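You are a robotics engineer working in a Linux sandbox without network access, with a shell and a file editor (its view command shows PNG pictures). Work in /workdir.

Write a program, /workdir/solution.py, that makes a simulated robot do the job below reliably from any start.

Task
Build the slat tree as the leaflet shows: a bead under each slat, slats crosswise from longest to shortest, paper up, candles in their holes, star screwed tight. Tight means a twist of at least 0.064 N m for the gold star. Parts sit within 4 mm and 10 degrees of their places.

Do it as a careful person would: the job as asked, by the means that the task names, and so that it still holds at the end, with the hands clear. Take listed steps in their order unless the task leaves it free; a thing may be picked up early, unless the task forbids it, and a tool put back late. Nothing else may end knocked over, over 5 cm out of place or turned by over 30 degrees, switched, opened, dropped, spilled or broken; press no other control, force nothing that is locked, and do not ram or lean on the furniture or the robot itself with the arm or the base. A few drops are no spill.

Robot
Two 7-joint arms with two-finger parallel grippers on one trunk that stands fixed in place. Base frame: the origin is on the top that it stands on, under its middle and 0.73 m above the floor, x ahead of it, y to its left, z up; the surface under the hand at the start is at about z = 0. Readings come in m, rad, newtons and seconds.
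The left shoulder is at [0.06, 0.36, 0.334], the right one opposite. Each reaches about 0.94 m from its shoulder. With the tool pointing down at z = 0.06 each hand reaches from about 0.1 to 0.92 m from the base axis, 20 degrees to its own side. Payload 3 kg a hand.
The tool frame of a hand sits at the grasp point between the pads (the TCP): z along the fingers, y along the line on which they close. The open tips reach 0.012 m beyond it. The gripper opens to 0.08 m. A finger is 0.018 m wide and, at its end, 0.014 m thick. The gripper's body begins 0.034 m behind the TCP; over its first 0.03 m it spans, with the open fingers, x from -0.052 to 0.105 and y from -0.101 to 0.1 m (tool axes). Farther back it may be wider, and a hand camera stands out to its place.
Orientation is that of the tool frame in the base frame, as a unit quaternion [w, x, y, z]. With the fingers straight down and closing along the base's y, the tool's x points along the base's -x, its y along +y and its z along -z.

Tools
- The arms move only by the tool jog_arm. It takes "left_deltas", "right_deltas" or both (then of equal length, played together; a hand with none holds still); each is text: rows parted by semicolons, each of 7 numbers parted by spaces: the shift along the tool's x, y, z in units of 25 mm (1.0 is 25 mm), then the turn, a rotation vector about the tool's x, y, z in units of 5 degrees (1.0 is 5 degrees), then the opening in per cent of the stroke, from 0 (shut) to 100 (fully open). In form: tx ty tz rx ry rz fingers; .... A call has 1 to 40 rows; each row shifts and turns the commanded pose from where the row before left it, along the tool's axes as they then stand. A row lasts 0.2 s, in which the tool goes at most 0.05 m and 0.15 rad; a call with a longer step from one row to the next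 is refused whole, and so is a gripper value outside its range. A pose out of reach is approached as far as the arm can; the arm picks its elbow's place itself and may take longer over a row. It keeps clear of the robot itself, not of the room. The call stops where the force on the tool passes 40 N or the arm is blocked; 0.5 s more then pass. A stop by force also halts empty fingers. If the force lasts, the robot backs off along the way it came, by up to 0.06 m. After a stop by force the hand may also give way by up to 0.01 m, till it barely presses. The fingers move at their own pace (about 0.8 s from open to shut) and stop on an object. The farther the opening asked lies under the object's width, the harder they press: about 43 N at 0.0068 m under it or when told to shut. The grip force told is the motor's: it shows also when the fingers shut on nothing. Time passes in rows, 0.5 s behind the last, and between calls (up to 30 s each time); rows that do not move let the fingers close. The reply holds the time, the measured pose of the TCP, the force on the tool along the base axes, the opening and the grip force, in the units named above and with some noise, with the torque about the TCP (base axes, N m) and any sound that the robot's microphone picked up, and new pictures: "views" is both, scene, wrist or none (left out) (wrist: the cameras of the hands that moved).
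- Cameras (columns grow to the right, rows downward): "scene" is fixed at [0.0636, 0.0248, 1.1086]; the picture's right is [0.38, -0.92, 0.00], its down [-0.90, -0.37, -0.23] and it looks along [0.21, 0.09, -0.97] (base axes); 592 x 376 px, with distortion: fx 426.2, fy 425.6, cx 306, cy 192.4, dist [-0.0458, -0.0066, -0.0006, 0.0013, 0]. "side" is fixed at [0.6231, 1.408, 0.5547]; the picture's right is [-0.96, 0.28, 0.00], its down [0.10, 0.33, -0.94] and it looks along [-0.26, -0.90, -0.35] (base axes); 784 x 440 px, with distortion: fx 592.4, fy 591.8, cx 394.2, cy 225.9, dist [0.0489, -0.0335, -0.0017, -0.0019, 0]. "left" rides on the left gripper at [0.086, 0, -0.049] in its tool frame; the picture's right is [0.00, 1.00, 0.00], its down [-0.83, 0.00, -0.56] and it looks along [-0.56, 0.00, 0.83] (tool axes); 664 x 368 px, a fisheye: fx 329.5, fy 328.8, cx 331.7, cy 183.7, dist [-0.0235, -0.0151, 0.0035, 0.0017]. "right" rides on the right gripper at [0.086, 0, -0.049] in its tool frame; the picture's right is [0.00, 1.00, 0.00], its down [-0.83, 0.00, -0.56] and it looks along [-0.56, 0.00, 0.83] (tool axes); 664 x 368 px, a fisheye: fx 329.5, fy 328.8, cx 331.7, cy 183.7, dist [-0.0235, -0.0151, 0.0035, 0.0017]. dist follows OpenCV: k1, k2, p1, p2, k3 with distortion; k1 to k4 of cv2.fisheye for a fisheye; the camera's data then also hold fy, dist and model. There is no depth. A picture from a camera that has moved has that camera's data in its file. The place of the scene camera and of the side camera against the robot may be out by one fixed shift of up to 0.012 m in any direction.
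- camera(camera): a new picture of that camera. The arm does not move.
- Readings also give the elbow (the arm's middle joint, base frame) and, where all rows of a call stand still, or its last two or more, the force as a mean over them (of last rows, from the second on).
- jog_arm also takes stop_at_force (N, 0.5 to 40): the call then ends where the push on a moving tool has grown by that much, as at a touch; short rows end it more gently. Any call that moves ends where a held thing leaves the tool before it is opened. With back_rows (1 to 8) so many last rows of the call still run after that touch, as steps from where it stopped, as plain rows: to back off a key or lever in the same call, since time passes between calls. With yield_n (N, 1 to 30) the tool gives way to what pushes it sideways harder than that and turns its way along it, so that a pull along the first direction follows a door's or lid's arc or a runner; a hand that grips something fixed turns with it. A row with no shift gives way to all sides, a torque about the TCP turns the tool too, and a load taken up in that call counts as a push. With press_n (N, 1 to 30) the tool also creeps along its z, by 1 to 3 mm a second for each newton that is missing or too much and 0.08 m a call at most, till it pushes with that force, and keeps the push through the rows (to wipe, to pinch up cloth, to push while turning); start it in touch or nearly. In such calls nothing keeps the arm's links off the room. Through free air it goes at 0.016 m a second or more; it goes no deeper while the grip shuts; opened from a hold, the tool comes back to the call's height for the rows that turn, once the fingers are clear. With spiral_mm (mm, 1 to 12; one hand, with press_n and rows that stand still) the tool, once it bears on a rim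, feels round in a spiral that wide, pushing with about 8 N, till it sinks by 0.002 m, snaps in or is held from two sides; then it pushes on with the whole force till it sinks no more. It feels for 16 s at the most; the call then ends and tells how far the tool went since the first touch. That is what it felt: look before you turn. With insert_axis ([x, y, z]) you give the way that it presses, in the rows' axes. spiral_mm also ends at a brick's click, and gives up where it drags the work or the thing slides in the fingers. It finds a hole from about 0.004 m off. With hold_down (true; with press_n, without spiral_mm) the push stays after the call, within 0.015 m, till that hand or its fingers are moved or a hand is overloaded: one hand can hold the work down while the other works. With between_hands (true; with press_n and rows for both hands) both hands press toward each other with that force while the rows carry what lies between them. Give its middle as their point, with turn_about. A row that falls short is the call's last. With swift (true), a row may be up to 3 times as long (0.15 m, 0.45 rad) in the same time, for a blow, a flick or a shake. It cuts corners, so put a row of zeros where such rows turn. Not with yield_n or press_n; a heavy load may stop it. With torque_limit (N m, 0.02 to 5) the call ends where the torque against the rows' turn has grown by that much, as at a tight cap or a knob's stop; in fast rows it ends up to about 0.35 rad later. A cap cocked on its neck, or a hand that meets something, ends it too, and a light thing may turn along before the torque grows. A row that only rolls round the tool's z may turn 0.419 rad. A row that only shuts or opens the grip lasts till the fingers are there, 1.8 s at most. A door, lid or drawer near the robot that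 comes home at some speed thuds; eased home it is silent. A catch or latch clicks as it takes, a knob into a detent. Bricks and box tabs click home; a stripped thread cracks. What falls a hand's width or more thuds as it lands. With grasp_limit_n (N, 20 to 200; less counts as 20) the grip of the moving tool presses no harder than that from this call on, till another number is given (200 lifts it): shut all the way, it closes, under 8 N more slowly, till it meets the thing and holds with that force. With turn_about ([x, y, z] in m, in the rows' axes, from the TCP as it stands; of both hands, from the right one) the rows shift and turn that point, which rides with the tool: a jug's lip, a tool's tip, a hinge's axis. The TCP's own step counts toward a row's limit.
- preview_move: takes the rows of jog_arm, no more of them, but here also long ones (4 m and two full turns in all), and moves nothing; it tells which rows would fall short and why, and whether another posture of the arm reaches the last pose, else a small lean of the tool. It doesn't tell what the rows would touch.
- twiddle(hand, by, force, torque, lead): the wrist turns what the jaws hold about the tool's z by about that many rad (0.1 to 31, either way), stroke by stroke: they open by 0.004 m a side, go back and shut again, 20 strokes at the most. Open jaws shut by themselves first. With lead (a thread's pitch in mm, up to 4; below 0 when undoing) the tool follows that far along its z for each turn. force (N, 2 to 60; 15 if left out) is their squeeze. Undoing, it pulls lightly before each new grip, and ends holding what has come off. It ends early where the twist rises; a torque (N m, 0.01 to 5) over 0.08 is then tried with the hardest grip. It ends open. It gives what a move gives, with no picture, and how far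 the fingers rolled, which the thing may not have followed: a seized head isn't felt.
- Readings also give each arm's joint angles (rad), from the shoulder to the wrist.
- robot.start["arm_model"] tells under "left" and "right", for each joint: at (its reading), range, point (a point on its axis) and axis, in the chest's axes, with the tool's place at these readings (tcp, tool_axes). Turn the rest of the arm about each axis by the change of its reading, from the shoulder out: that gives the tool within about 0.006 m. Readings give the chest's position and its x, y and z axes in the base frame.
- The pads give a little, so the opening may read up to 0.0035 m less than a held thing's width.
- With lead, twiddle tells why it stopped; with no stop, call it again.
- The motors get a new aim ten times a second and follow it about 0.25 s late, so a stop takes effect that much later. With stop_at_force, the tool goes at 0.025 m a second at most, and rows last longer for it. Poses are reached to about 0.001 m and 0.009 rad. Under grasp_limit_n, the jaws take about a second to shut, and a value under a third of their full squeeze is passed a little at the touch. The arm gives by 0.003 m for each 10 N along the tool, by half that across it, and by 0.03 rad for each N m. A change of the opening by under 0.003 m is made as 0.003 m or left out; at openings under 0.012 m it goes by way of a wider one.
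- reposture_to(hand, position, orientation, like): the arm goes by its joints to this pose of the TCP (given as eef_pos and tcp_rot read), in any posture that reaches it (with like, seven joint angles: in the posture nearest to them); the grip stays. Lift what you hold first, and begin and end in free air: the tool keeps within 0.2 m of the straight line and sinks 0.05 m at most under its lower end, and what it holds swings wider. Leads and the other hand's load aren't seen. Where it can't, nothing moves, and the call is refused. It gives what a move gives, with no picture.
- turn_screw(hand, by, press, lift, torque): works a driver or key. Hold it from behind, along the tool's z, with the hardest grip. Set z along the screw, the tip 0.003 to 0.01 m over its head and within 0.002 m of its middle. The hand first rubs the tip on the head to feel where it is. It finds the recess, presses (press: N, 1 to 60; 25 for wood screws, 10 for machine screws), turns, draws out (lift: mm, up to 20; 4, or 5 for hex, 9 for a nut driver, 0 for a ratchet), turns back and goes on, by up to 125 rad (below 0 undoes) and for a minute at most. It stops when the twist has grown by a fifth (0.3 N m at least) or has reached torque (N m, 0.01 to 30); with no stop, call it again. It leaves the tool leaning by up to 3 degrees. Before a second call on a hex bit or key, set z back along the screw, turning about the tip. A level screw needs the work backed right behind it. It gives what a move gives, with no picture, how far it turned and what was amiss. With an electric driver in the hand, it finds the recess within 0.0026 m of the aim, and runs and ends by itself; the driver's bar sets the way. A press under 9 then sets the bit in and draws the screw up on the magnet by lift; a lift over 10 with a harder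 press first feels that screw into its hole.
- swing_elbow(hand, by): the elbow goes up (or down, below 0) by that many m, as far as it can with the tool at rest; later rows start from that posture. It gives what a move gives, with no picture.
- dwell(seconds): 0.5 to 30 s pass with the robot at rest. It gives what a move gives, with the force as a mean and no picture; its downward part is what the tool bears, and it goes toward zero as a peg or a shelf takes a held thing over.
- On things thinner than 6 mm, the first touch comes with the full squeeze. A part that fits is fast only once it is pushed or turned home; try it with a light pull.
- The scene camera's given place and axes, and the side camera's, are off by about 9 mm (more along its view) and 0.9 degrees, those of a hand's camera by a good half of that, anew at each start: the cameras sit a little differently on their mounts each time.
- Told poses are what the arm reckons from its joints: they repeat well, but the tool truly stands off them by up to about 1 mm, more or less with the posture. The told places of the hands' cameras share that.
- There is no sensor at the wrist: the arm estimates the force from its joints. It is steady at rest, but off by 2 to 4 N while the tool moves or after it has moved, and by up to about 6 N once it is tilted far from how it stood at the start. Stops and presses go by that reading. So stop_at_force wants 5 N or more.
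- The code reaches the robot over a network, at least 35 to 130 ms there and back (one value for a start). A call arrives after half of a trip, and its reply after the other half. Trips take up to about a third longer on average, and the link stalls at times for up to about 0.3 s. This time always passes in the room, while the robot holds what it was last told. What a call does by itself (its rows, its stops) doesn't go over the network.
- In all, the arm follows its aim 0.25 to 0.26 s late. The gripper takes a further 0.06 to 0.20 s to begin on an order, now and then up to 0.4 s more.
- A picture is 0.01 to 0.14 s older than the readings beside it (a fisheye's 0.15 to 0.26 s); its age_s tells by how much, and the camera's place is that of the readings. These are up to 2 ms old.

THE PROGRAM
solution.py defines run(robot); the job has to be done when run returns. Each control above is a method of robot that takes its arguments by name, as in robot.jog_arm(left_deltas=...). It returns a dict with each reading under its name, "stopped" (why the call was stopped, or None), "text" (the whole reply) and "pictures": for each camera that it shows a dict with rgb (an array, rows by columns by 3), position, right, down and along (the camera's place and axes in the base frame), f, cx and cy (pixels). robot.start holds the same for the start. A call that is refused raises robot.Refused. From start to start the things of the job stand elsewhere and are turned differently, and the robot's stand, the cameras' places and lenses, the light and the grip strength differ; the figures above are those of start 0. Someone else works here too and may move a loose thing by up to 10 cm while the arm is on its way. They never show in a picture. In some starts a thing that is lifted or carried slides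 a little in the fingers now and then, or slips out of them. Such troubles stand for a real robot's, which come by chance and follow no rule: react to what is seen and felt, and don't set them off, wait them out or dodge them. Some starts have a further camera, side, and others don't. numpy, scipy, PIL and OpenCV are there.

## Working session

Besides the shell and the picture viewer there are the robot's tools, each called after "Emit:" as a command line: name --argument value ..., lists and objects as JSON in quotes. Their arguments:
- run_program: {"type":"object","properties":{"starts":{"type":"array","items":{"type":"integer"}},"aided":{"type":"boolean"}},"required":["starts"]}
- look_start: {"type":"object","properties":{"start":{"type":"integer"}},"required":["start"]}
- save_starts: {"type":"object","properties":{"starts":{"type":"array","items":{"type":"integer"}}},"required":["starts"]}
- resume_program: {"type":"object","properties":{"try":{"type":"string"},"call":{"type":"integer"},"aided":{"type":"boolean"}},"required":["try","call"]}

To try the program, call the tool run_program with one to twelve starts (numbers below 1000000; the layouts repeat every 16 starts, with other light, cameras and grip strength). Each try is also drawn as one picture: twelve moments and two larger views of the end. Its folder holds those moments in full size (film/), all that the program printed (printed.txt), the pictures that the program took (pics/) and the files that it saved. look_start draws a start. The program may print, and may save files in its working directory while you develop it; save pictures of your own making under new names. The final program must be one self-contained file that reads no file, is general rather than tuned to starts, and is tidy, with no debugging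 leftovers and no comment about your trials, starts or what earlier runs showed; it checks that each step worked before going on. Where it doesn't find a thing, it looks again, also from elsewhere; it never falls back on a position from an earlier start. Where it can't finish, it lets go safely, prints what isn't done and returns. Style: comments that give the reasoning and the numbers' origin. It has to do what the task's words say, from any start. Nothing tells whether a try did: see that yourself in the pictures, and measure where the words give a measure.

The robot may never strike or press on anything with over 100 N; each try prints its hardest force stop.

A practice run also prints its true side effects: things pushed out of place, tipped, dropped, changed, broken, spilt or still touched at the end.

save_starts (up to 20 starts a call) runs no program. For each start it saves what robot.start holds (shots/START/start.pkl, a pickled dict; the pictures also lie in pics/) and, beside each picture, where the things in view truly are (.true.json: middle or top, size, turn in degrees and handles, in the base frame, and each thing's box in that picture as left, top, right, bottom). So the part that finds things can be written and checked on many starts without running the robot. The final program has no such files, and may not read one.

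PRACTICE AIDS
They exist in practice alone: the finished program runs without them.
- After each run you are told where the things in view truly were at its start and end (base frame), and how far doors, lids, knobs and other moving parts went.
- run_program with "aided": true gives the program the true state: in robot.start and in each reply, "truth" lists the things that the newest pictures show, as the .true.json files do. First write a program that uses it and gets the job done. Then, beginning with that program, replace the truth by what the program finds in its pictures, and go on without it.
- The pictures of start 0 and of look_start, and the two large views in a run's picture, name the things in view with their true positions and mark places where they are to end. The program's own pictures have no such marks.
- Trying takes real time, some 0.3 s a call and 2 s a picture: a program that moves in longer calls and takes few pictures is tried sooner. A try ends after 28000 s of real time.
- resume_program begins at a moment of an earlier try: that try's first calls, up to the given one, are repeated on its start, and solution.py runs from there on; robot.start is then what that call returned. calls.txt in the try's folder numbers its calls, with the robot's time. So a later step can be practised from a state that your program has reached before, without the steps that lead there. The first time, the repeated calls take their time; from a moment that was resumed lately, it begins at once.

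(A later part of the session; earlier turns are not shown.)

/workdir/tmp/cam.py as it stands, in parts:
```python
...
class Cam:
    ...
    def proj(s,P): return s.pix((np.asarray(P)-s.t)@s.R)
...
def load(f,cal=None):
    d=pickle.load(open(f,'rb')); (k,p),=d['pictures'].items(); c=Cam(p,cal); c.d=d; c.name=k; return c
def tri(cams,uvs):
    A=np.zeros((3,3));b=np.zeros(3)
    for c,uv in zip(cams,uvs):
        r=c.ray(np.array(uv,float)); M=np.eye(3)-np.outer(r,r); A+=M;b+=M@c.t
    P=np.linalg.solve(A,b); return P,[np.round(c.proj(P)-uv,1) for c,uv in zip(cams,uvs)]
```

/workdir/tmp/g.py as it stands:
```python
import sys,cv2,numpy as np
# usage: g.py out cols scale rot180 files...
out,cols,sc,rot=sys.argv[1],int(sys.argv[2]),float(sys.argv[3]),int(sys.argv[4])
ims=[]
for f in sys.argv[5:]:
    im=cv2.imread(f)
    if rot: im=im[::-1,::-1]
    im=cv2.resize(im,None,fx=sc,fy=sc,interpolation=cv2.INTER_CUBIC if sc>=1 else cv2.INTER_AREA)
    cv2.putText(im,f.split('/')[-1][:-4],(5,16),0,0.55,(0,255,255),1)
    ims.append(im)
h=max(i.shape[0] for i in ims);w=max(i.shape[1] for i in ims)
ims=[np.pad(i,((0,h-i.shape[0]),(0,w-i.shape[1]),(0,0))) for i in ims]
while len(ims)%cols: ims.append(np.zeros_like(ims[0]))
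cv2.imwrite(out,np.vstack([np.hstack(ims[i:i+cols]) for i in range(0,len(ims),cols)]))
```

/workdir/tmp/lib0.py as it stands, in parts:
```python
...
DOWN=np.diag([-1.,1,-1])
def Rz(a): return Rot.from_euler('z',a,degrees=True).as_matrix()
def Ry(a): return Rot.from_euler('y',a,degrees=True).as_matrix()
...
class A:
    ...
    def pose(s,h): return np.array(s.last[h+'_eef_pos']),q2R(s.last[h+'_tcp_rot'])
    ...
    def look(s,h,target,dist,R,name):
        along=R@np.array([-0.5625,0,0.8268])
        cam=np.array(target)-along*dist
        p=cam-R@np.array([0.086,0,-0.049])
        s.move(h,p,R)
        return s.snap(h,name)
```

View /workdir/tmp/a.png

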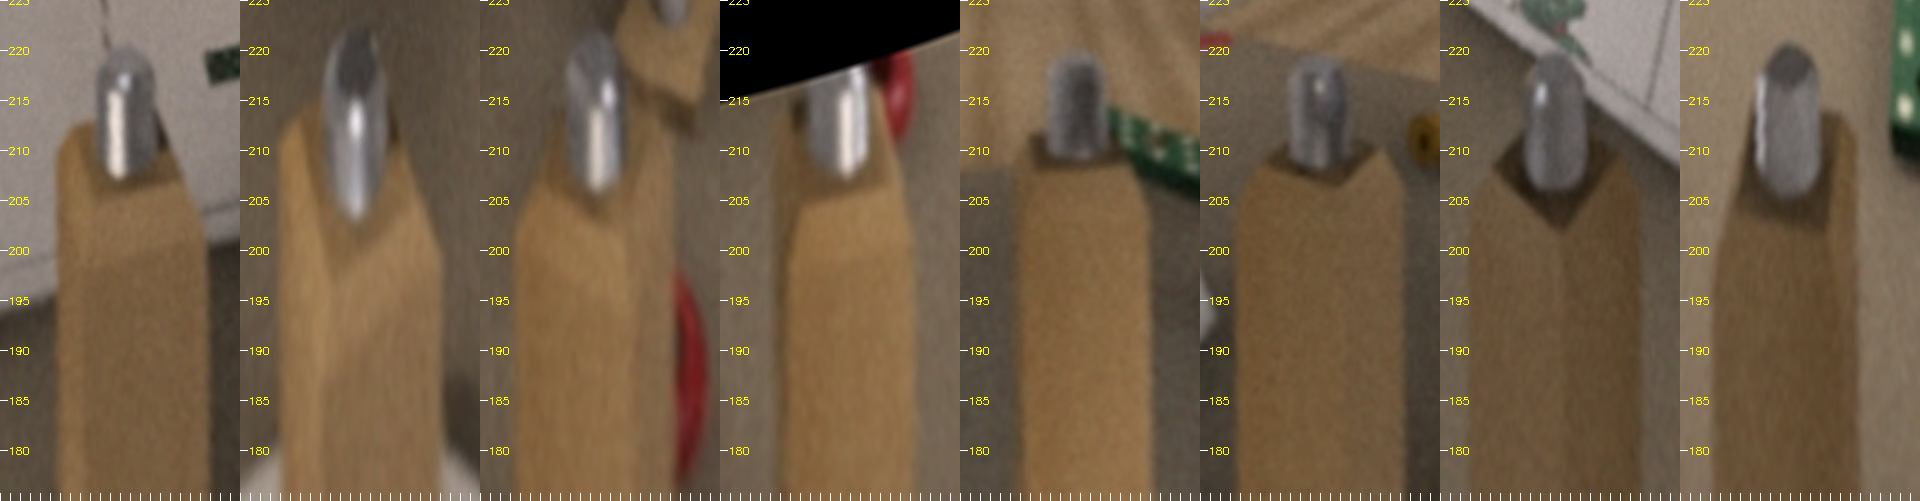

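```bash
cd /workdir
cat >> tmp/lib0.py <<'E'
class B(A):
    """tracks the commanded pose"""
    def __init__(s,robot):
        A.__init__(s,robot); s.cmd={h:A.pose(s,h) for h in ('left','right')}
        s.open={h:min(100,s.last[h+'_finger_gap']/0.0008) if s.last[h+'_gripper_force']<5 else 0 for h in ('left','right')}
    def sync(s,h): s.cmd[h]=s.pose(h)
    def seg(s,p0,R0,p,R,op,step):
        rv=Rot.from_matrix(R0.T@R).as_rotvec()
        n=int(max(1,np.ceil(np.linalg.norm(p-p0)/step-1e-6),np.ceil(np.linalg.norm(rv)/0.14)))
        out=[];Rc=R0
        for i in range(n):
            out.append(list(Rc.T@(p-p0)/n/0.025)+list(np.degrees(rv/n)/5)+[op]); Rc=Rc@Rot.from_rotvec(rv/n).as_matrix()
        return out
    def move(s,h,p,R=None,op=None,step=0.04,still=0,**k):
        p0,R0=s.cmd[h]; p=np.array(p,float)
        if R is None: R=R0
        if op is not None: s.open[h]=op
        d=np.linalg.norm(p-p0); o=s.open[h]
        if d>0.008 and step>0.005:
            pm=p-(p-p0)/d*0.004; rows=s.seg(p0,R0,pm,R,o,step)+s.seg(pm,R,p,R,o,0.005)
        else: rows=s.seg(p0,R0,p,R,o,step)
        r=s.jog(h,rows+[[0]*6+[o]]*still,**k)
        pp,RR=s.pose(h)
        s.cmd[h]=(p,R)
        if r['stopped'] or np.linalg.norm(pp-p)>0.003 or (d>0.008 and step>0.005): s.sync(h)
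        log(h[0],'t=%.1f'%r['clock'],'at',np.round(pp*1000,1),'err',np.round((pp-p)*1000,1),np.round(np.degrees(Rot.from_matrix(RR@R.T).as_rotvec()),1),'F',r[h+'_force'],'gap',r[h+'_finger_gap'],r[h+'_gripper_force'],r['stopped'] or '',r.get('sound',''))
        return r
    def rel(s,h,d,**k): return s.move(h,s.cmd[h][0]+np.array(d),**k)
    def grip(s,h,op,**k):
        s.open[h]=op; r=s.jog(h,[[0]*6+[op]],**k)
        log(h[0],'grip',op,'gap',r[h+'_finger_gap'],r[h+'_gripper_force'],'F',r[h+'_force'],r['stopped'] or '',[l for l in r['text'].split('\n') if 'sound' in l or 'hear' in l]); return r
    def snap(s,cam,name):
        s.r.dwell(seconds=0.5); r=A.snap(s,cam,name); return r
def log(*a): print(*a,file=open('log.txt','a'))
def jog(s,h,rows,**k):
    t='; '.join(' '.join('%.5f'%v for v in r) for r in rows)
    k.setdefault('views','none')
    s.last=s.r.jog_arm(**{h+'_deltas':t},**k); return s.last
A.jog=jog
E
cat tmp/lib0.py > solution.py; cat >> solution.py <<'E'
def run(robot):
    a=B(robot); L='left'
    rod=np.array([0.3598,0.2297,0])
    def at(z,d=(0,0)): return rod+[d[0],d[1],z]
    # observer
    a.move('right',[0.42,-0.2,0.35],DOWN)
    a.move('right',[0.36,-0.12,0.30],Rz(90)@DOWN@Ry(-35))
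    a.move(L,[0.42,0.3,0.33],DOWN)
    a.move(L,[0.317,0.1,0.30],DOWN,op=60)
    a.move(L,[0.317,0.059,0.06]); a.snap(L,'b0')
    a.move(L,[0.317,0.059,0.0225],step=0.02)
    a.grip(L,0); a.move(L,[0.317,0.059,0.06]); a.snap(L,'b1')
    a.move(L,[0.317,0.1,0.26]); a.move(L,at(0.26)); a.move(L,at(0.24)); a.snap(L,'b2')
    a.move('right',[0.36,0.03,0.29]); a.snap('right','b2r')
    a.move(L,at(0.19),step=0.002,stop_at_force=6); a.snap('right','b3r'); a.snap(L,'b3')
    r=a.grip(L,60); log(r['text']); a.snap('right','b4r')
    a.move(L,at(0.27))
    a.move(L,[0.374,0.5,0.27],Rz(-90)@DOWN)
    a.move(L,[0.3745,0.5,0.06]); a.move(L,[0.3745,0.5,0.0225],step=0.02)
    a.grip(L,0); a.move(L,[0.3745,0.5,0.06]); a.snap(L,'s0')
    a.move(L,[0.3745,0.5,0.26]); a.move(L,at(0.26)); a.move(L,at(0.24)); a.snap(L,'s1'); a.snap('right','s1r')
    a.move(L,at(0.19),step=0.002,stop_at_force=6); a.snap('right','s2r'); a.snap(L,'s2')
    # lateral push with the slat on the rod
    for i in range(4):
        a.rel(L,[0.0025,0,0],still=2)
    a.snap('right','s3r')
    r=a.grip(L,60); a.snap('right','s4r')
    a.rel(L,[0,0,0.07]); a.snap(L,'s5')
E
```

```text
(no output)
```

Emit:
run_program --starts '[0]'

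```text
start 0: the program ran to its end; ended at 73 s after 60 calls; force stops 0; side effects: none; picture: runs/005_start0/film.png
truly, at the start (base frame, m): red spacer bead middle [0.317, 0.059, 0.017], turned -56.0 degrees; longest tree slat middle [0.374, 0.5, 0.015], turned -90.0 degrees; red spacer bead middle [0.173, 0.044, 0.012], turned 54.0 degrees; extra long tree slat middle [0.173, 0.491, 0.013], turned 82.0 degrees; red spacer bead middle [0.389, 0.136, 0.017], turned 84.0 degrees; long tree slat middle [0.439, 0.49, 0.015], turned -90.0 degrees; red spacer bead middle [0.175, 0.149, 0.013], turned -88.0 degrees; medium tree slat middle [0.322, 0.551, 0.015], turned -97.0 degrees; red spacer bead middle [0.25, -0.069, 0.017], turned -70.0 degrees; short tree slat middle [0.265, -0.199, 0.015], turned 127.0 degrees; red spacer bead middle [0.48, 0.111, 0.017], turned -25.0 degrees; shortest tree slat middle [0.53, 0.531, 0.015], turned 132.0 degrees; wooden peg candle middle [0.404, 0.07, 0.034], turned -90.0 degrees; wooden peg candle middle [0.404, 0.028, 0.034], turned -90.0 degrees; wooden peg candle middle [0.404, -0.014, 0.034], turned -90.0 degrees; wooden peg candle middle [0.404, -0.056, 0.034], turned -90.0 degrees
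truly, at the end (base frame, m): red spacer bead middle [0.36, 0.23, 0.053], turned -55.0 degrees; longest tree slat middle [0.359, 0.23, 0.066], turned -90.0 degrees; red spacer bead middle [0.173, 0.044, 0.012], turned 54.0 degrees; extra long tree slat middle [0.173, 0.491, 0.013], turned 82.0 degrees; red spacer bead middle [0.389, 0.136, 0.017], turned 84.0 degrees; long tree slat middle [0.439, 0.49, 0.015], turned -90.0 degrees; red spacer bead middle [0.175, 0.149, 0.013], turned -88.0 degrees; medium tree slat middle [0.322, 0.551, 0.015], turned -97.0 degrees; red spacer bead middle [0.25, -0.069, 0.017], turned -70.0 degrees; short tree slat middle [0.265, -0.199, 0.015], turned 127.0 degrees; red spacer bead middle [0.48, 0.111, 0.017], turned -25.0 degrees; shortest tree slat middle [0.53, 0.531, 0.015], turned 132.0 degrees; wooden peg candle middle [0.404, 0.07, 0.034], turned -90.0 degrees; wooden peg candle middle [0.404, 0.028, 0.034], turned -90.0 degrees; wooden peg candle middle [0.404, -0.014, 0.034], turned -90.0 degrees; wooden peg candle middle [0.404, -0.056, 0.034], turned -90.0 degrees
```

```bash
cd /workdir; R=runs/005_start0; cut -c1-170 $R/log.txt | grep -v -E '^(left_|right_|chest|left j|clock)' | tail -n +5; python3 tmp/g.py tmp/a.png 3 0.95 0 $R/b1.png $R/b2.png $R/b3.png $R/b2r.png $R/b3r.png $R/b4r.png $R/s0.png $R/s1.png $R/s2.png $R/s2r.png $R/s4r.png $R/s5.png
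```

```text
l t=11.1 at [316.1  58.5  59.3] err [-0.9 -0.5 -0.7] [-0.1  0.1 -0.1] F [-0.1, -0.3, 1.7] gap 0.0479 0.1  
l t=13.5 at [317.6  58.8  22.9] err [ 0.6 -0.2  0.4] [0.  0.  0.1] F [1.0, -0.8, 0.9] gap 0.0479 0.1  
l grip 0 gap 0.0289 42.9 F [1.0, -0.8, 1.1]  []
l t=15.6 at [316.6  59.5  59.5] err [-0.4  0.5 -0.5] [0. 0. 0.] F [0.7, -0.9, 0.2] gap 0.0289 42.8  
l t=18.8 at [317.3  99.  260.5] err [ 0.3 -1.   0.5] [0. 0. 0.] F [1.1, 0.5, 1.2] gap 0.0289 42.5  
l t=20.4 at [359.9 230.2 260. ] err [0.1 0.5 0. ] [0. 0. 0.] F [1.3, -1.3, 1.0] gap 0.0289 43.1  
l t=21.4 at [360.1 228.8 240.2] err [ 0.3 -0.9  0.2] [0. 0. 0.] F [0.7, 0.5, 1.2] gap 0.0289 42.5  
r t=24.1 at [360.   29.4 289.9] err [ 0.  -0.6 -0.1] [-0.2  0.1 -0.2] F [0.4, -1.6, 0.5] gap 0.0801 0.1  
l t=31.1 at [360.  229.2 190.9] err [ 0.2 -0.5  0.9] [0. 0. 0.] F [0.7, -0.6, 0.1] gap 0.0289 42.8  
l grip 60 gap 0.0479 0.0 F [1.1, -0.8, 0.1]  ['heard: thud']
heard: thud
stops so far: 1
l t=36.7 at [359.3 229.9 271.3] err [-0.5  0.2  1.3] [ 0.  -0.1  0. ] F [-0.3, -1.9, 1.2] gap 0.0479 0.0  
l t=39.9 at [375.4 499.7 269.9] err [ 1.4 -0.3 -0.1] [-0.2  0.4 -0.2] F [0.2, -0.9, -0.5] gap 0.0479 0.0  
l t=42.0 at [374.5 500.5  60.1] err [0.  0.5 0.1] [ 0.4 -0.2  0.1] F [-0.3, -1.1, 1.5] gap 0.0479 0.1  
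l t=43.1 at [374.6 499.9  22.2] err [ 0.1 -0.1 -0.3] [ 0.  -0.   0.1] F [0.9, -0.2, 0.3] gap 0.0479 0.0  
l grip 0 gap 0.0296 43.0 F [0.2, -0.4, 0.9]  []
l t=45.8 at [374.6 499.8  59.9] err [ 0.1 -0.2 -0.1] [0. 0. 0.] F [1.4, -0.8, 0.0] gap 0.0296 43.5  
l t=48.8 at [374.1 500.7 259.7] err [-0.4  0.7 -0.3] [-0.2 -0.1  0. ] F [-0.3, -0.9, -0.5] gap 0.0296 43.1  
l t=51.0 at [360.  230.5 259.7] err [ 0.2  0.8 -0.3] [-0.2 -0.   0. ] F [0.8, -1.2, -0.3] gap 0.0296 42.9  
l t=52.0 at [359.8 229.9 240.1] err [0.  0.2 0.1] [ 0.2  0.  -0. ] F [0.8, -1.2, 0.3] gap 0.0296 43.4  
l t=60.1 at [359.4 229.5 190.8] err [-0.4 -0.2  0.8] [0. 0. 0.] F [1.1, -1.2, 0.3] gap 0.0296 43.2  
l t=63.6 at [361.9 229.8 191.1] err [-0.4  0.1  1.1] [-0.1  0.1  0. ] F [-1.6, -1.0, 1.5] gap 0.0296 42.8  
l t=64.8 at [364.2 229.3 191. ] err [-0.6 -0.4  1. ] [ 0.   0.2 -0. ] F [-1.6, -0.4, 1.1] gap 0.0296 42.9  
l t=66.0 at [367.3 229.6 191.2] err [ 0.  -0.1  1.2] [0. 0. 0.] F [-0.6, 0.5, 0.7] gap 0.0296 43.6  
l t=67.2 at [369.2 229.5 191.2] err [-0.6 -0.2  1.2] [0. 0. 0.] F [-1.7, -0.8, 1.3] gap 0.0296 42.8  
l grip 60 gap 0.0478 0.8 F [-1.6, -0.6, 1.4]  []
l t=71.9 at [370.2 229.6 261. ] err [ 0.4 -0.1  1. ] [-0.2 -0.   0. ] F [0.0, -1.9, 0.0] gap 0.0474 0.0  
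```

View /workdir/tmp/a.png

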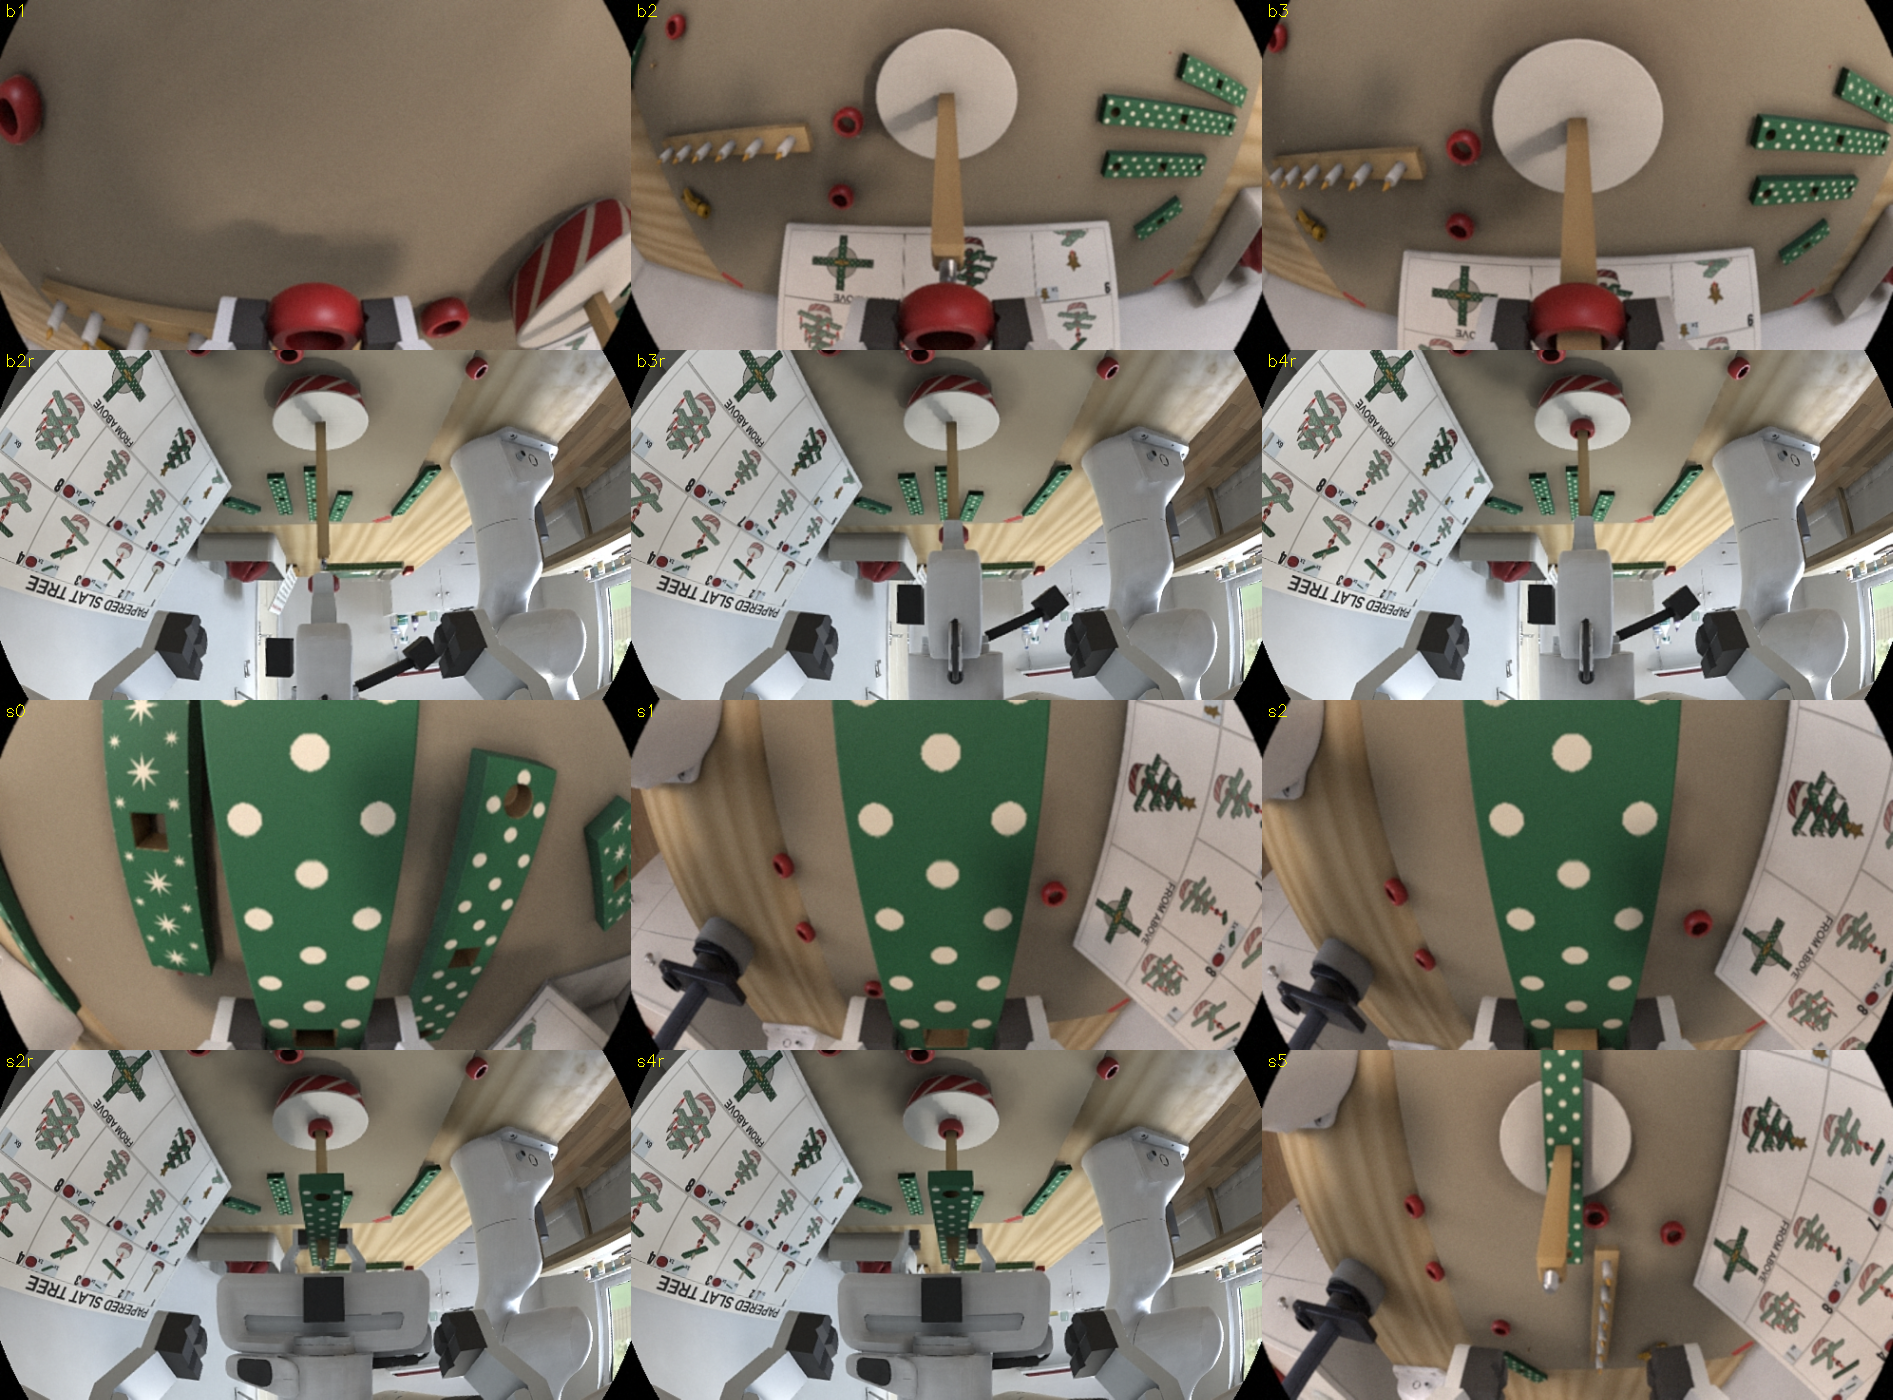

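```bash
cd /workdir
cat tmp/lib0.py > solution.py; cat >> solution.py <<'E'
def run(robot):
    a=B(robot); L='left'
    a.move('right',[0.42,-0.45,0.35],DOWN)
    a.move(L,[0.42,0.3,0.33],DOWN)
    a.move(L,[0.45,-0.15,0.3],DOWN)
    S=np.array([0.505,-0.155,0.018])
    for i,(yaw,tilt,d) in enumerate([(0,34,0.16),(0,10,0.14),(0,-10,0.16),(-45,10,0.14),(-90,10,0.14),(-135,10,0.14),(-135,-10,0.16),(-90,34,0.14)]):
        a.look(L,S,d,Rz(yaw)@DOWN@Ry(tilt),'st%d'%i)
    a.move(L,[0.45,-0.1,0.2],DOWN)
    C=np.array([0.404,-0.056,0.04])
    for i,(yaw,tilt,d) in enumerate([(0,34,0.16),(0,0,0.14),(0,-20,0.18),(-45,0,0.14)]):
        a.look(L,C,d,Rz(yaw)@DOWN@Ry(tilt),'ca%d'%i)
    a.move(L,[0.404,-0.056,0.10],DOWN,op=35); a.snap(L,'ca4')
    a.move(L,[0.404,-0.056,0.047],step=0.01); a.snap(L,'ca5')
    a.grip(L,0); a.rel(L,[0,0,0.05],step=0.005); a.snap(L,'ca6')
    a.move(L,[0.404,-0.056,0.20],DOWN@Ry(25)); a.snap(L,'ca7')
    a.move(L,[0.404,-0.0,0.30],DOWN)
    a.move('right',[0.404,-0.3,0.35],Rz(90)@DOWN@Ry(-56))
    a.move('right',[0.404,-0.13,0.39]); a.snap('right','ca8')
E
```

```text
(no output)
```

Emit:
run_program --starts '[0]'

```text
start 0: the program ran to its end; ended at 70 s after 58 calls; force stops 0; side effects: st candle3 is still touched; picture: runs/006_start0/film.png
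truly, at the start (base frame, m): red spacer bead middle [0.317, 0.059, 0.017], turned -56.0 degrees; longest tree slat middle [0.374, 0.5, 0.015], turned -90.0 degrees; red spacer bead middle [0.173, 0.044, 0.012], turned 54.0 degrees; extra long tree slat middle [0.173, 0.491, 0.013], turned 82.0 degrees; red spacer bead middle [0.389, 0.136, 0.017], turned 84.0 degrees; long tree slat middle [0.439, 0.49, 0.015], turned -90.0 degrees; red spacer bead middle [0.175, 0.149, 0.013], turned -88.0 degrees; medium tree slat middle [0.322, 0.551, 0.015], turned -97.0 degrees; red spacer bead middle [0.25, -0.069, 0.017], turned -70.0 degrees; short tree slat middle [0.265, -0.199, 0.015], turned 127.0 degrees; red spacer bead middle [0.48, 0.111, 0.017], turned -25.0 degrees; shortest tree slat middle [0.53, 0.531, 0.015], turned 132.0 degrees; wooden peg candle middle [0.404, 0.07, 0.034], turned -90.0 degrees; wooden peg candle middle [0.404, 0.028, 0.034], turned -90.0 degrees; wooden peg candle middle [0.404, -0.014, 0.034], turned -90.0 degrees; wooden peg candle middle [0.404, -0.056, 0.034], turned -90.0 degrees
truly, at the end (base frame, m): red spacer bead middle [0.317, 0.059, 0.017], turned -56.0 degrees; longest tree slat middle [0.374, 0.5, 0.015], turned -90.0 degrees; red spacer bead middle [0.173, 0.044, 0.012], turned 54.0 degrees; extra long tree slat middle [0.173, 0.491, 0.013], turned 82.0 degrees; red spacer bead middle [0.389, 0.136, 0.017], turned 84.0 degrees; long tree slat middle [0.439, 0.49, 0.015], turned -90.0 degrees; red spacer bead middle [0.175, 0.149, 0.013], turned -88.0 degrees; medium tree slat middle [0.322, 0.551, 0.015], turned -97.0 degrees; red spacer bead middle [0.25, -0.069, 0.017], turned -70.0 degrees; short tree slat middle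 [0.265, -0.199, 0.015], turned 127.0 degrees; red spacer bead middle [0.48, 0.111, 0.017], turned -25.0 degrees; shortest tree slat middle [0.53, 0.531, 0.015], turned 132.0 degrees; wooden peg candle middle [0.404, 0.07, 0.034], turned -90.0 degrees; wooden peg candle middle [0.404, 0.028, 0.034], turned -90.0 degrees; wooden peg candle middle [0.404, -0.014, 0.034], turned -90.0 degrees; wooden peg candle middle [0.403, 0.001, 0.286], turned -90.0 degrees
```

```bash
cd /workdir; R=runs/006_start0; cut -c1-170 $R/log.txt | tail -n 9; python3 - <<'E'
import sys; sys.path.insert(0,'tmp')
from cam import *
cal=np.load('tmp/cal0L.npy'); R='runs/006_start0/'
out=[]
for i in range(8):
    c=load(R+f'st{i}.pkl',cal); u=c.proj([0.505,-0.155,0.018]).round().astype(int); x0,y0=u[0]-110,max(0,u[1]-100)
    im=cv2.resize(c.rgb[y0:y0+200,x0:x0+220],None,fx=2,fy=2,interpolation=cv2.INTER_CUBIC); cv2.putText(im,f'{i} {x0},{y0}',(3,15),0,0.5,(255,255,0)); out.append(im)
cv2.imwrite('tmp/a.png',np.vstack([np.hstack(out[:4]),np.hstack(out[4:])])[:,:,::-1])
E
python3 tmp/g.py tmp/b.png 3 0.95 0 $R/ca[0-8].png
```

```text
l t=46.0 at [408.7 -61.8 106.7] err [-0.4 -0.7 -0.1] [ 0.3  0.  -0. ] F [0.5, -0.9, 1.0] gap 0.0801 0.0  
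l t=49.2 at [404.  -55.6  99.7] err [ 0.   0.4 -0.3] [-0.1  0.3  0.1] F [-0.1, 1.2, 1.1] gap 0.0287 0.0  
l t=52.1 at [404.5 -56.3  46.9] err [ 0.5 -0.3 -0.1] [ 0.1  0.  -0.1] F [0.1, -1.8, 0.3] gap 0.0287 0.0  
l grip 0 gap 0.0094 42.8 F [0.1, -1.8, 0.3]  []
l t=56.9 at [404.5 -56.2  96.8] err [ 0.   0.1 -0.1] [-0.1 -0.   0. ] F [0.9, -0.4, -0.1] gap 0.0094 42.8  
l t=59.6 at [404.3 -55.5 200.9] err [0.3 0.5 0.9] [ 0.  -0.3  0. ] F [1.0, -0.6, 1.6] gap 0.0094 42.6  
l t=62.4 at [403.3   1.  299.6] err [-0.7  1.  -0.4] [-0.2  0.   0. ] F [0.8, -1.9, 0.2] gap 0.0094 43.3  
r t=66.8 at [ 410.4 -359.5  348.4] err [  6.4 -59.5  -1.6] [-16.5  16.3 -31. ] F [-0.1, 0.4, 2.4] gap 0.0801 0.0 stopped in row 10 (right hand): the arm was blocked (fore
r t=68.8 at [ 403.9 -130.3  390.4] err [-0.1 -0.3  0.4] [-0.1 -0.  -0. ] F [0.6, 1.5, 1.6] gap 0.0801 0.2  
```

View /workdir/tmp/a.png

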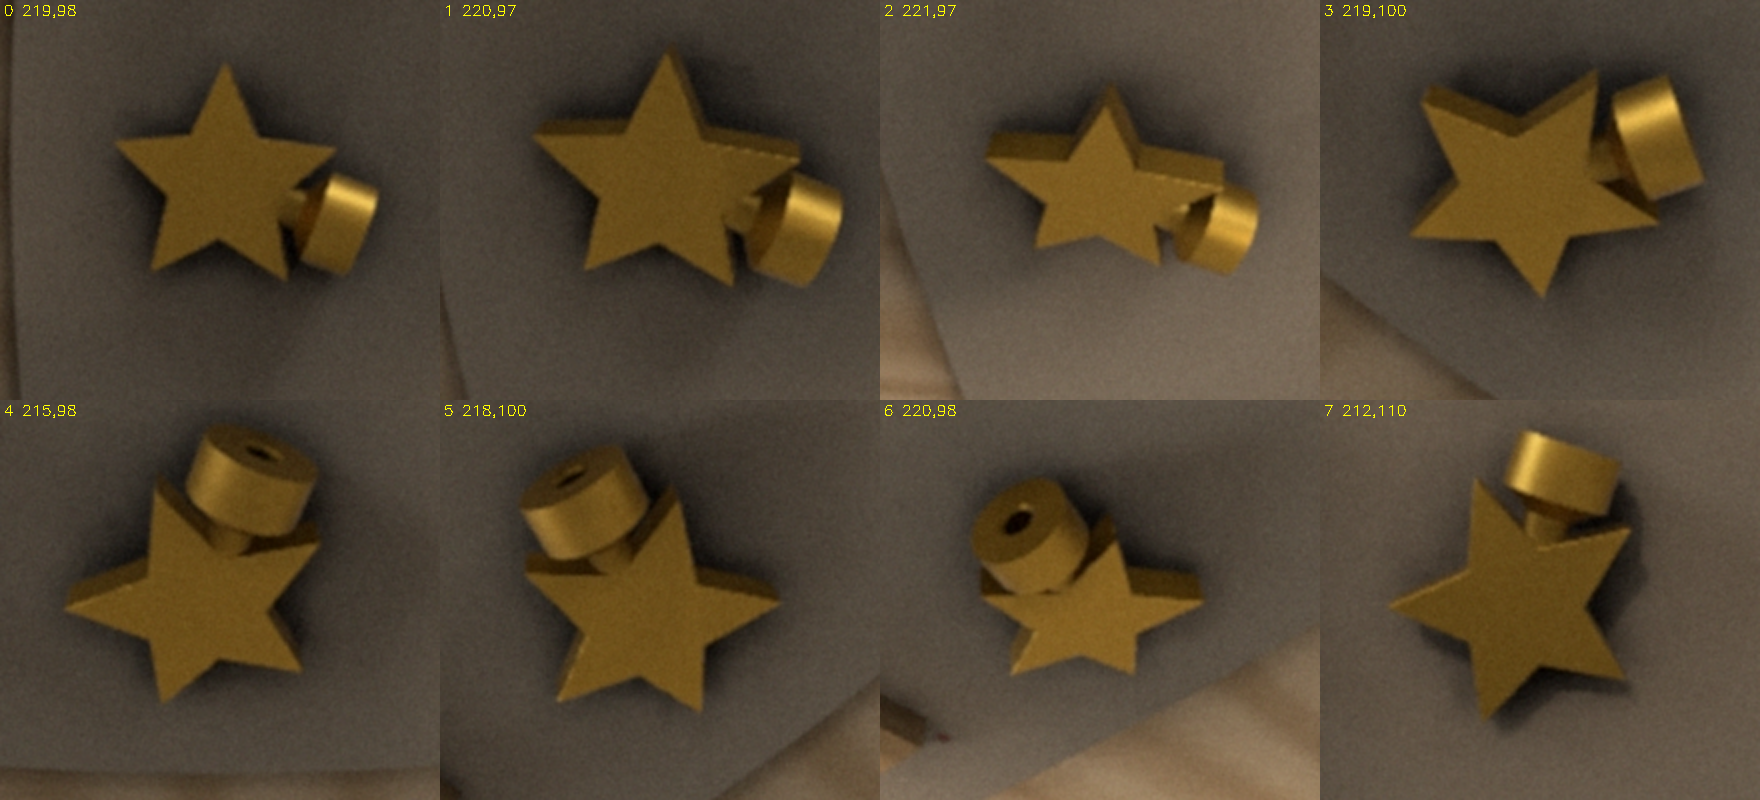

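View /workdir/tmp/b.png

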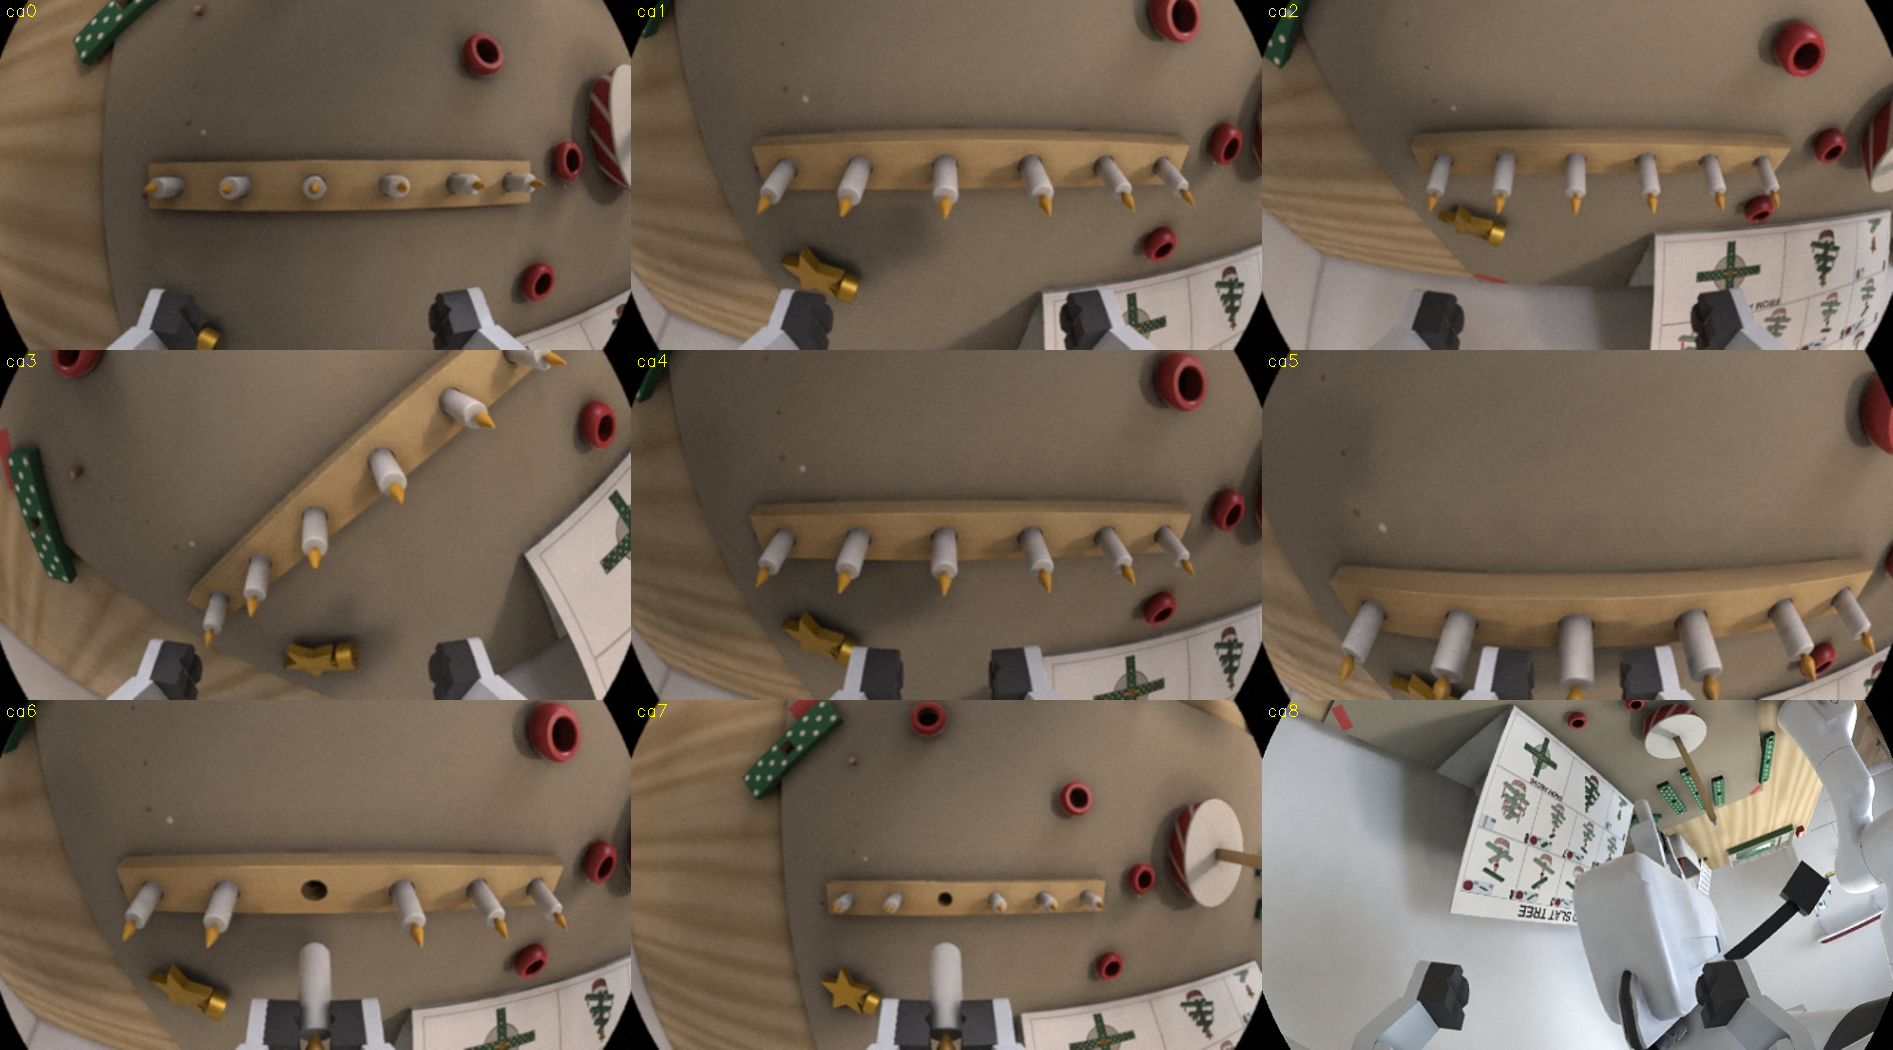

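```bash
cd /workdir; R=runs/006_start0; grep stopped $R/log.txt | cut -c100-; python3 - <<'E'
import sys; sys.path.insert(0,'tmp')
from cam import *
np.set_printoptions(precision=1,suppress=True)
cal=np.load('tmp/cal0L.npy'); R='runs/006_start0/'
C=[load(R+f'st{i}.pkl',cal) for i in range(8)]
o=[(219,98),(220,97),(221,97),(219,100),(215,98),(218,100),(220,98),(212,110)]
def u(i,p): return (o[i][0]+(p[0]-440*(i%4)+0.5)/2-0.5,o[i][1]+(p[1]-400*(i//4)+0.5)/2-0.5)
T={'top':{0:(115,142),1:(532,135),2:(985,157),3:(1409,237),4:(162,704),5:(703,713),6:(1134,676),7:(1486,721)},
'a':{0:(226,62),1:(668,49),2:(1108,92),3:(1420,103),4:(64,608),5:(556,702),6:(1010,676),7:(1387,605)},
'b':{0:(336,148),1:(801,160),2:(1224,191),3:(1595,78),4:(154,491),5:(526,572),6:(980,596),7:(1475,478)},
'c':{0:(287,282),1:(733,288),2:(1161,267),3:(1660,225),4:(320,543),5:(676,489),6:(1113,537),7:(1630,527)},
'd':{0:(152,272),1:(584,271),2:(1035,249),3:(1543,298),4:(302,672),5:(781,604),6:(1204,600),7:(1627,681)},
'bore':{4:(261,454),5:(570,477),6:(1017,521)}}
P={}
for k,v in T.items():
    P[k],r=tri([C[i] for i in v],[u(i,p) for i,p in v.items()]); print(k,P[k]*1000,np.abs(r).max())
c=np.mean([P[k] for k in ('top','a','b','c','d')],0); print('c',c*1000,[np.linalg.norm(P[k]-c)*1000 for k in P])
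ax=(P['top']-c)/np.linalg.norm(P['top']-c); print(ax*100)
A=np.array([P[k]-c for k in ('top','a','b','c','d')]); n=np.linalg.svd(A)[2][2]; n*=np.sign(n[2]); print(n*100); ax-=n*(ax@n); ax/=np.linalg.norm(ax)
F=np.array([ax,np.cross(n,ax),n]).T; print('bore in star frame',F.T@(P['bore']-c)*1000)
# edge fit of full model
from scipy import ndimage as ndi
def model(x,cam):
    Rr=F@Rot.from_rotvec(x[3:6]).as_matrix(); Ro,Ri,th,hr,h0,h1=x[6:12]
    a=np.arange(11)*np.pi/5; r=np.where(np.arange(11)%2,Ri,Ro); V=np.c_[r*np.cos(a),r*np.sin(a),0*a]
    t=np.linspace(0,2*np.pi,40)
    L=[V+[0,0,th/2],V-[0,0,th/2]]+[np.c_[0*t-h,hr*np.cos(t),hr*np.sin(t)] for h in (h0,h1)]
    return [cam.proj(l@Rr.T+x[:3]) for l in L]
def render(x,cam,o):
    m=np.zeros((200*6,220*6),np.uint8); L=[np.round(((l-o+0.5)*6-0.5)*16).astype(np.int32) for l in model(x,cam)]
    cv2.fillPoly(m,[L[0]],255,shift=4)
    for k in range(10): cv2.fillConvexPoly(m,cv2.convexHull(np.vstack([L[0][k:k+2],L[1][k:k+2]])),255,shift=4)
    cv2.fillConvexPoly(m,cv2.convexHull(np.vstack(L[2:])),255,shift=4)
    return cv2.GaussianBlur(cv2.resize(m.astype(np.float32)/255,(220,200),interpolation=cv2.INTER_AREA),(0,0),1.0)
G=[]
for cam,oo in zip(C,o):
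    im=cam.rgb[oo[1]:oo[1]+200,oo[0]:oo[0]+220].astype(np.float32); s=(im[...,0]-im[...,2])/(im[...,0]+im[...,2]+10); G.append(cv2.GaussianBlur((s>0.38).astype(np.float32),(0,0),1.0))
def f(z):
    x=z[:12]/1000; x[3:6]*=20
    return np.concatenate([(render(x,cam,np.array(oo)+d)-g).ravel() for cam,oo,g,d in zip(C,o,G,z[12:].reshape(-1,2))]+[z[12:]*2])
z=np.r_[(c-n*0.004)*1000,0,0,0,25,11.5,8,10,21,32,np.zeros(16)]
for it in range(8):
    r=f(z); J=np.array([(f(z+0.15*e)-f(z-0.15*e))/0.3 for e in np.eye(len(z))]).T; z=z-np.linalg.lstsq(J,r,rcond=None)[0]
np.set_printoptions(precision=2); print(z,(r**2).sum())
x=z[:12]/1000;x[3:6]*=20; print(F@Rot.from_rotvec(x[3:6]).as_matrix())
# candle
C=[load(R+f'ca{i}.pkl',cal) for i in range(8)]
def v(i,p): return ((p[0]-631*(i%3))/0.95,(p[1]-350*(i//3))/0.95)
print('tip',tri([C[i] for i in (0,1,2,3,4)],[v(0,(315,188)),v(1,(945,219)),v(2,(1576,214)),v(3,(315,568)),v(4,(945,596))]))
print('hole',tri([C[6],C[7]],[v(6,(314,889)),v(7,(945,899))]))
E
```

```text
ap 0.0801 0.0 stopped in row 10 (right hand): the arm was blocked (forearm on something outside); the commanded pose is now the measured one 
top [ 491.1 -181.1   18.5] 1.9
a [ 472.2 -154.3   22.4] 5.2
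b [ 493.  -128.7   26. ] 3.9
c [ 524.2 -139.7   22.9] 3.1
d [ 522.5 -172.2   18.6] 1.8
bore [ 512.7 -123.1   22.4] 0.5
c [ 500.6 -155.2   21.7] [np.float64(27.793878416460142), np.float64(28.45674374721707), np.float64(27.92124021438732), np.float64(28.279131068524105), np.float64(27.878789366540563), np.float64(34.27610105384042)]
[-34.  -93.3 -11.5]
[  3.1 -14.   99. ]
bore in star frame [-34.1   0.6  -3.4]
[ 500.59 -154.86   17.69   -0.76   -0.62   -0.43   27.55   13.91    8.31
   10.6    19.76   34.53   -1.35   -0.35   -0.82    0.62   -1.23    0.62
   -0.14    0.21   -0.54    0.06   -0.99   -0.64    0.18    0.11   -0.47
   -0.91] 1291.4075611902715
[[-0.35  0.94  0.05]
 [-0.93 -0.34 -0.13]
 [-0.11 -0.09  0.99]]
tip (array([ 0.4 , -0.06,  0.06]), [array([-0.6,  0.4]), array([ 0.6, -0.4]), array([0.4, 0.9]), array([-0. , -0.6]), array([-0.8, -0.7])])
hole (array([ 0.41, -0.06,  0.02]), [array([-0., -0.]), array([0., 0.])])
```

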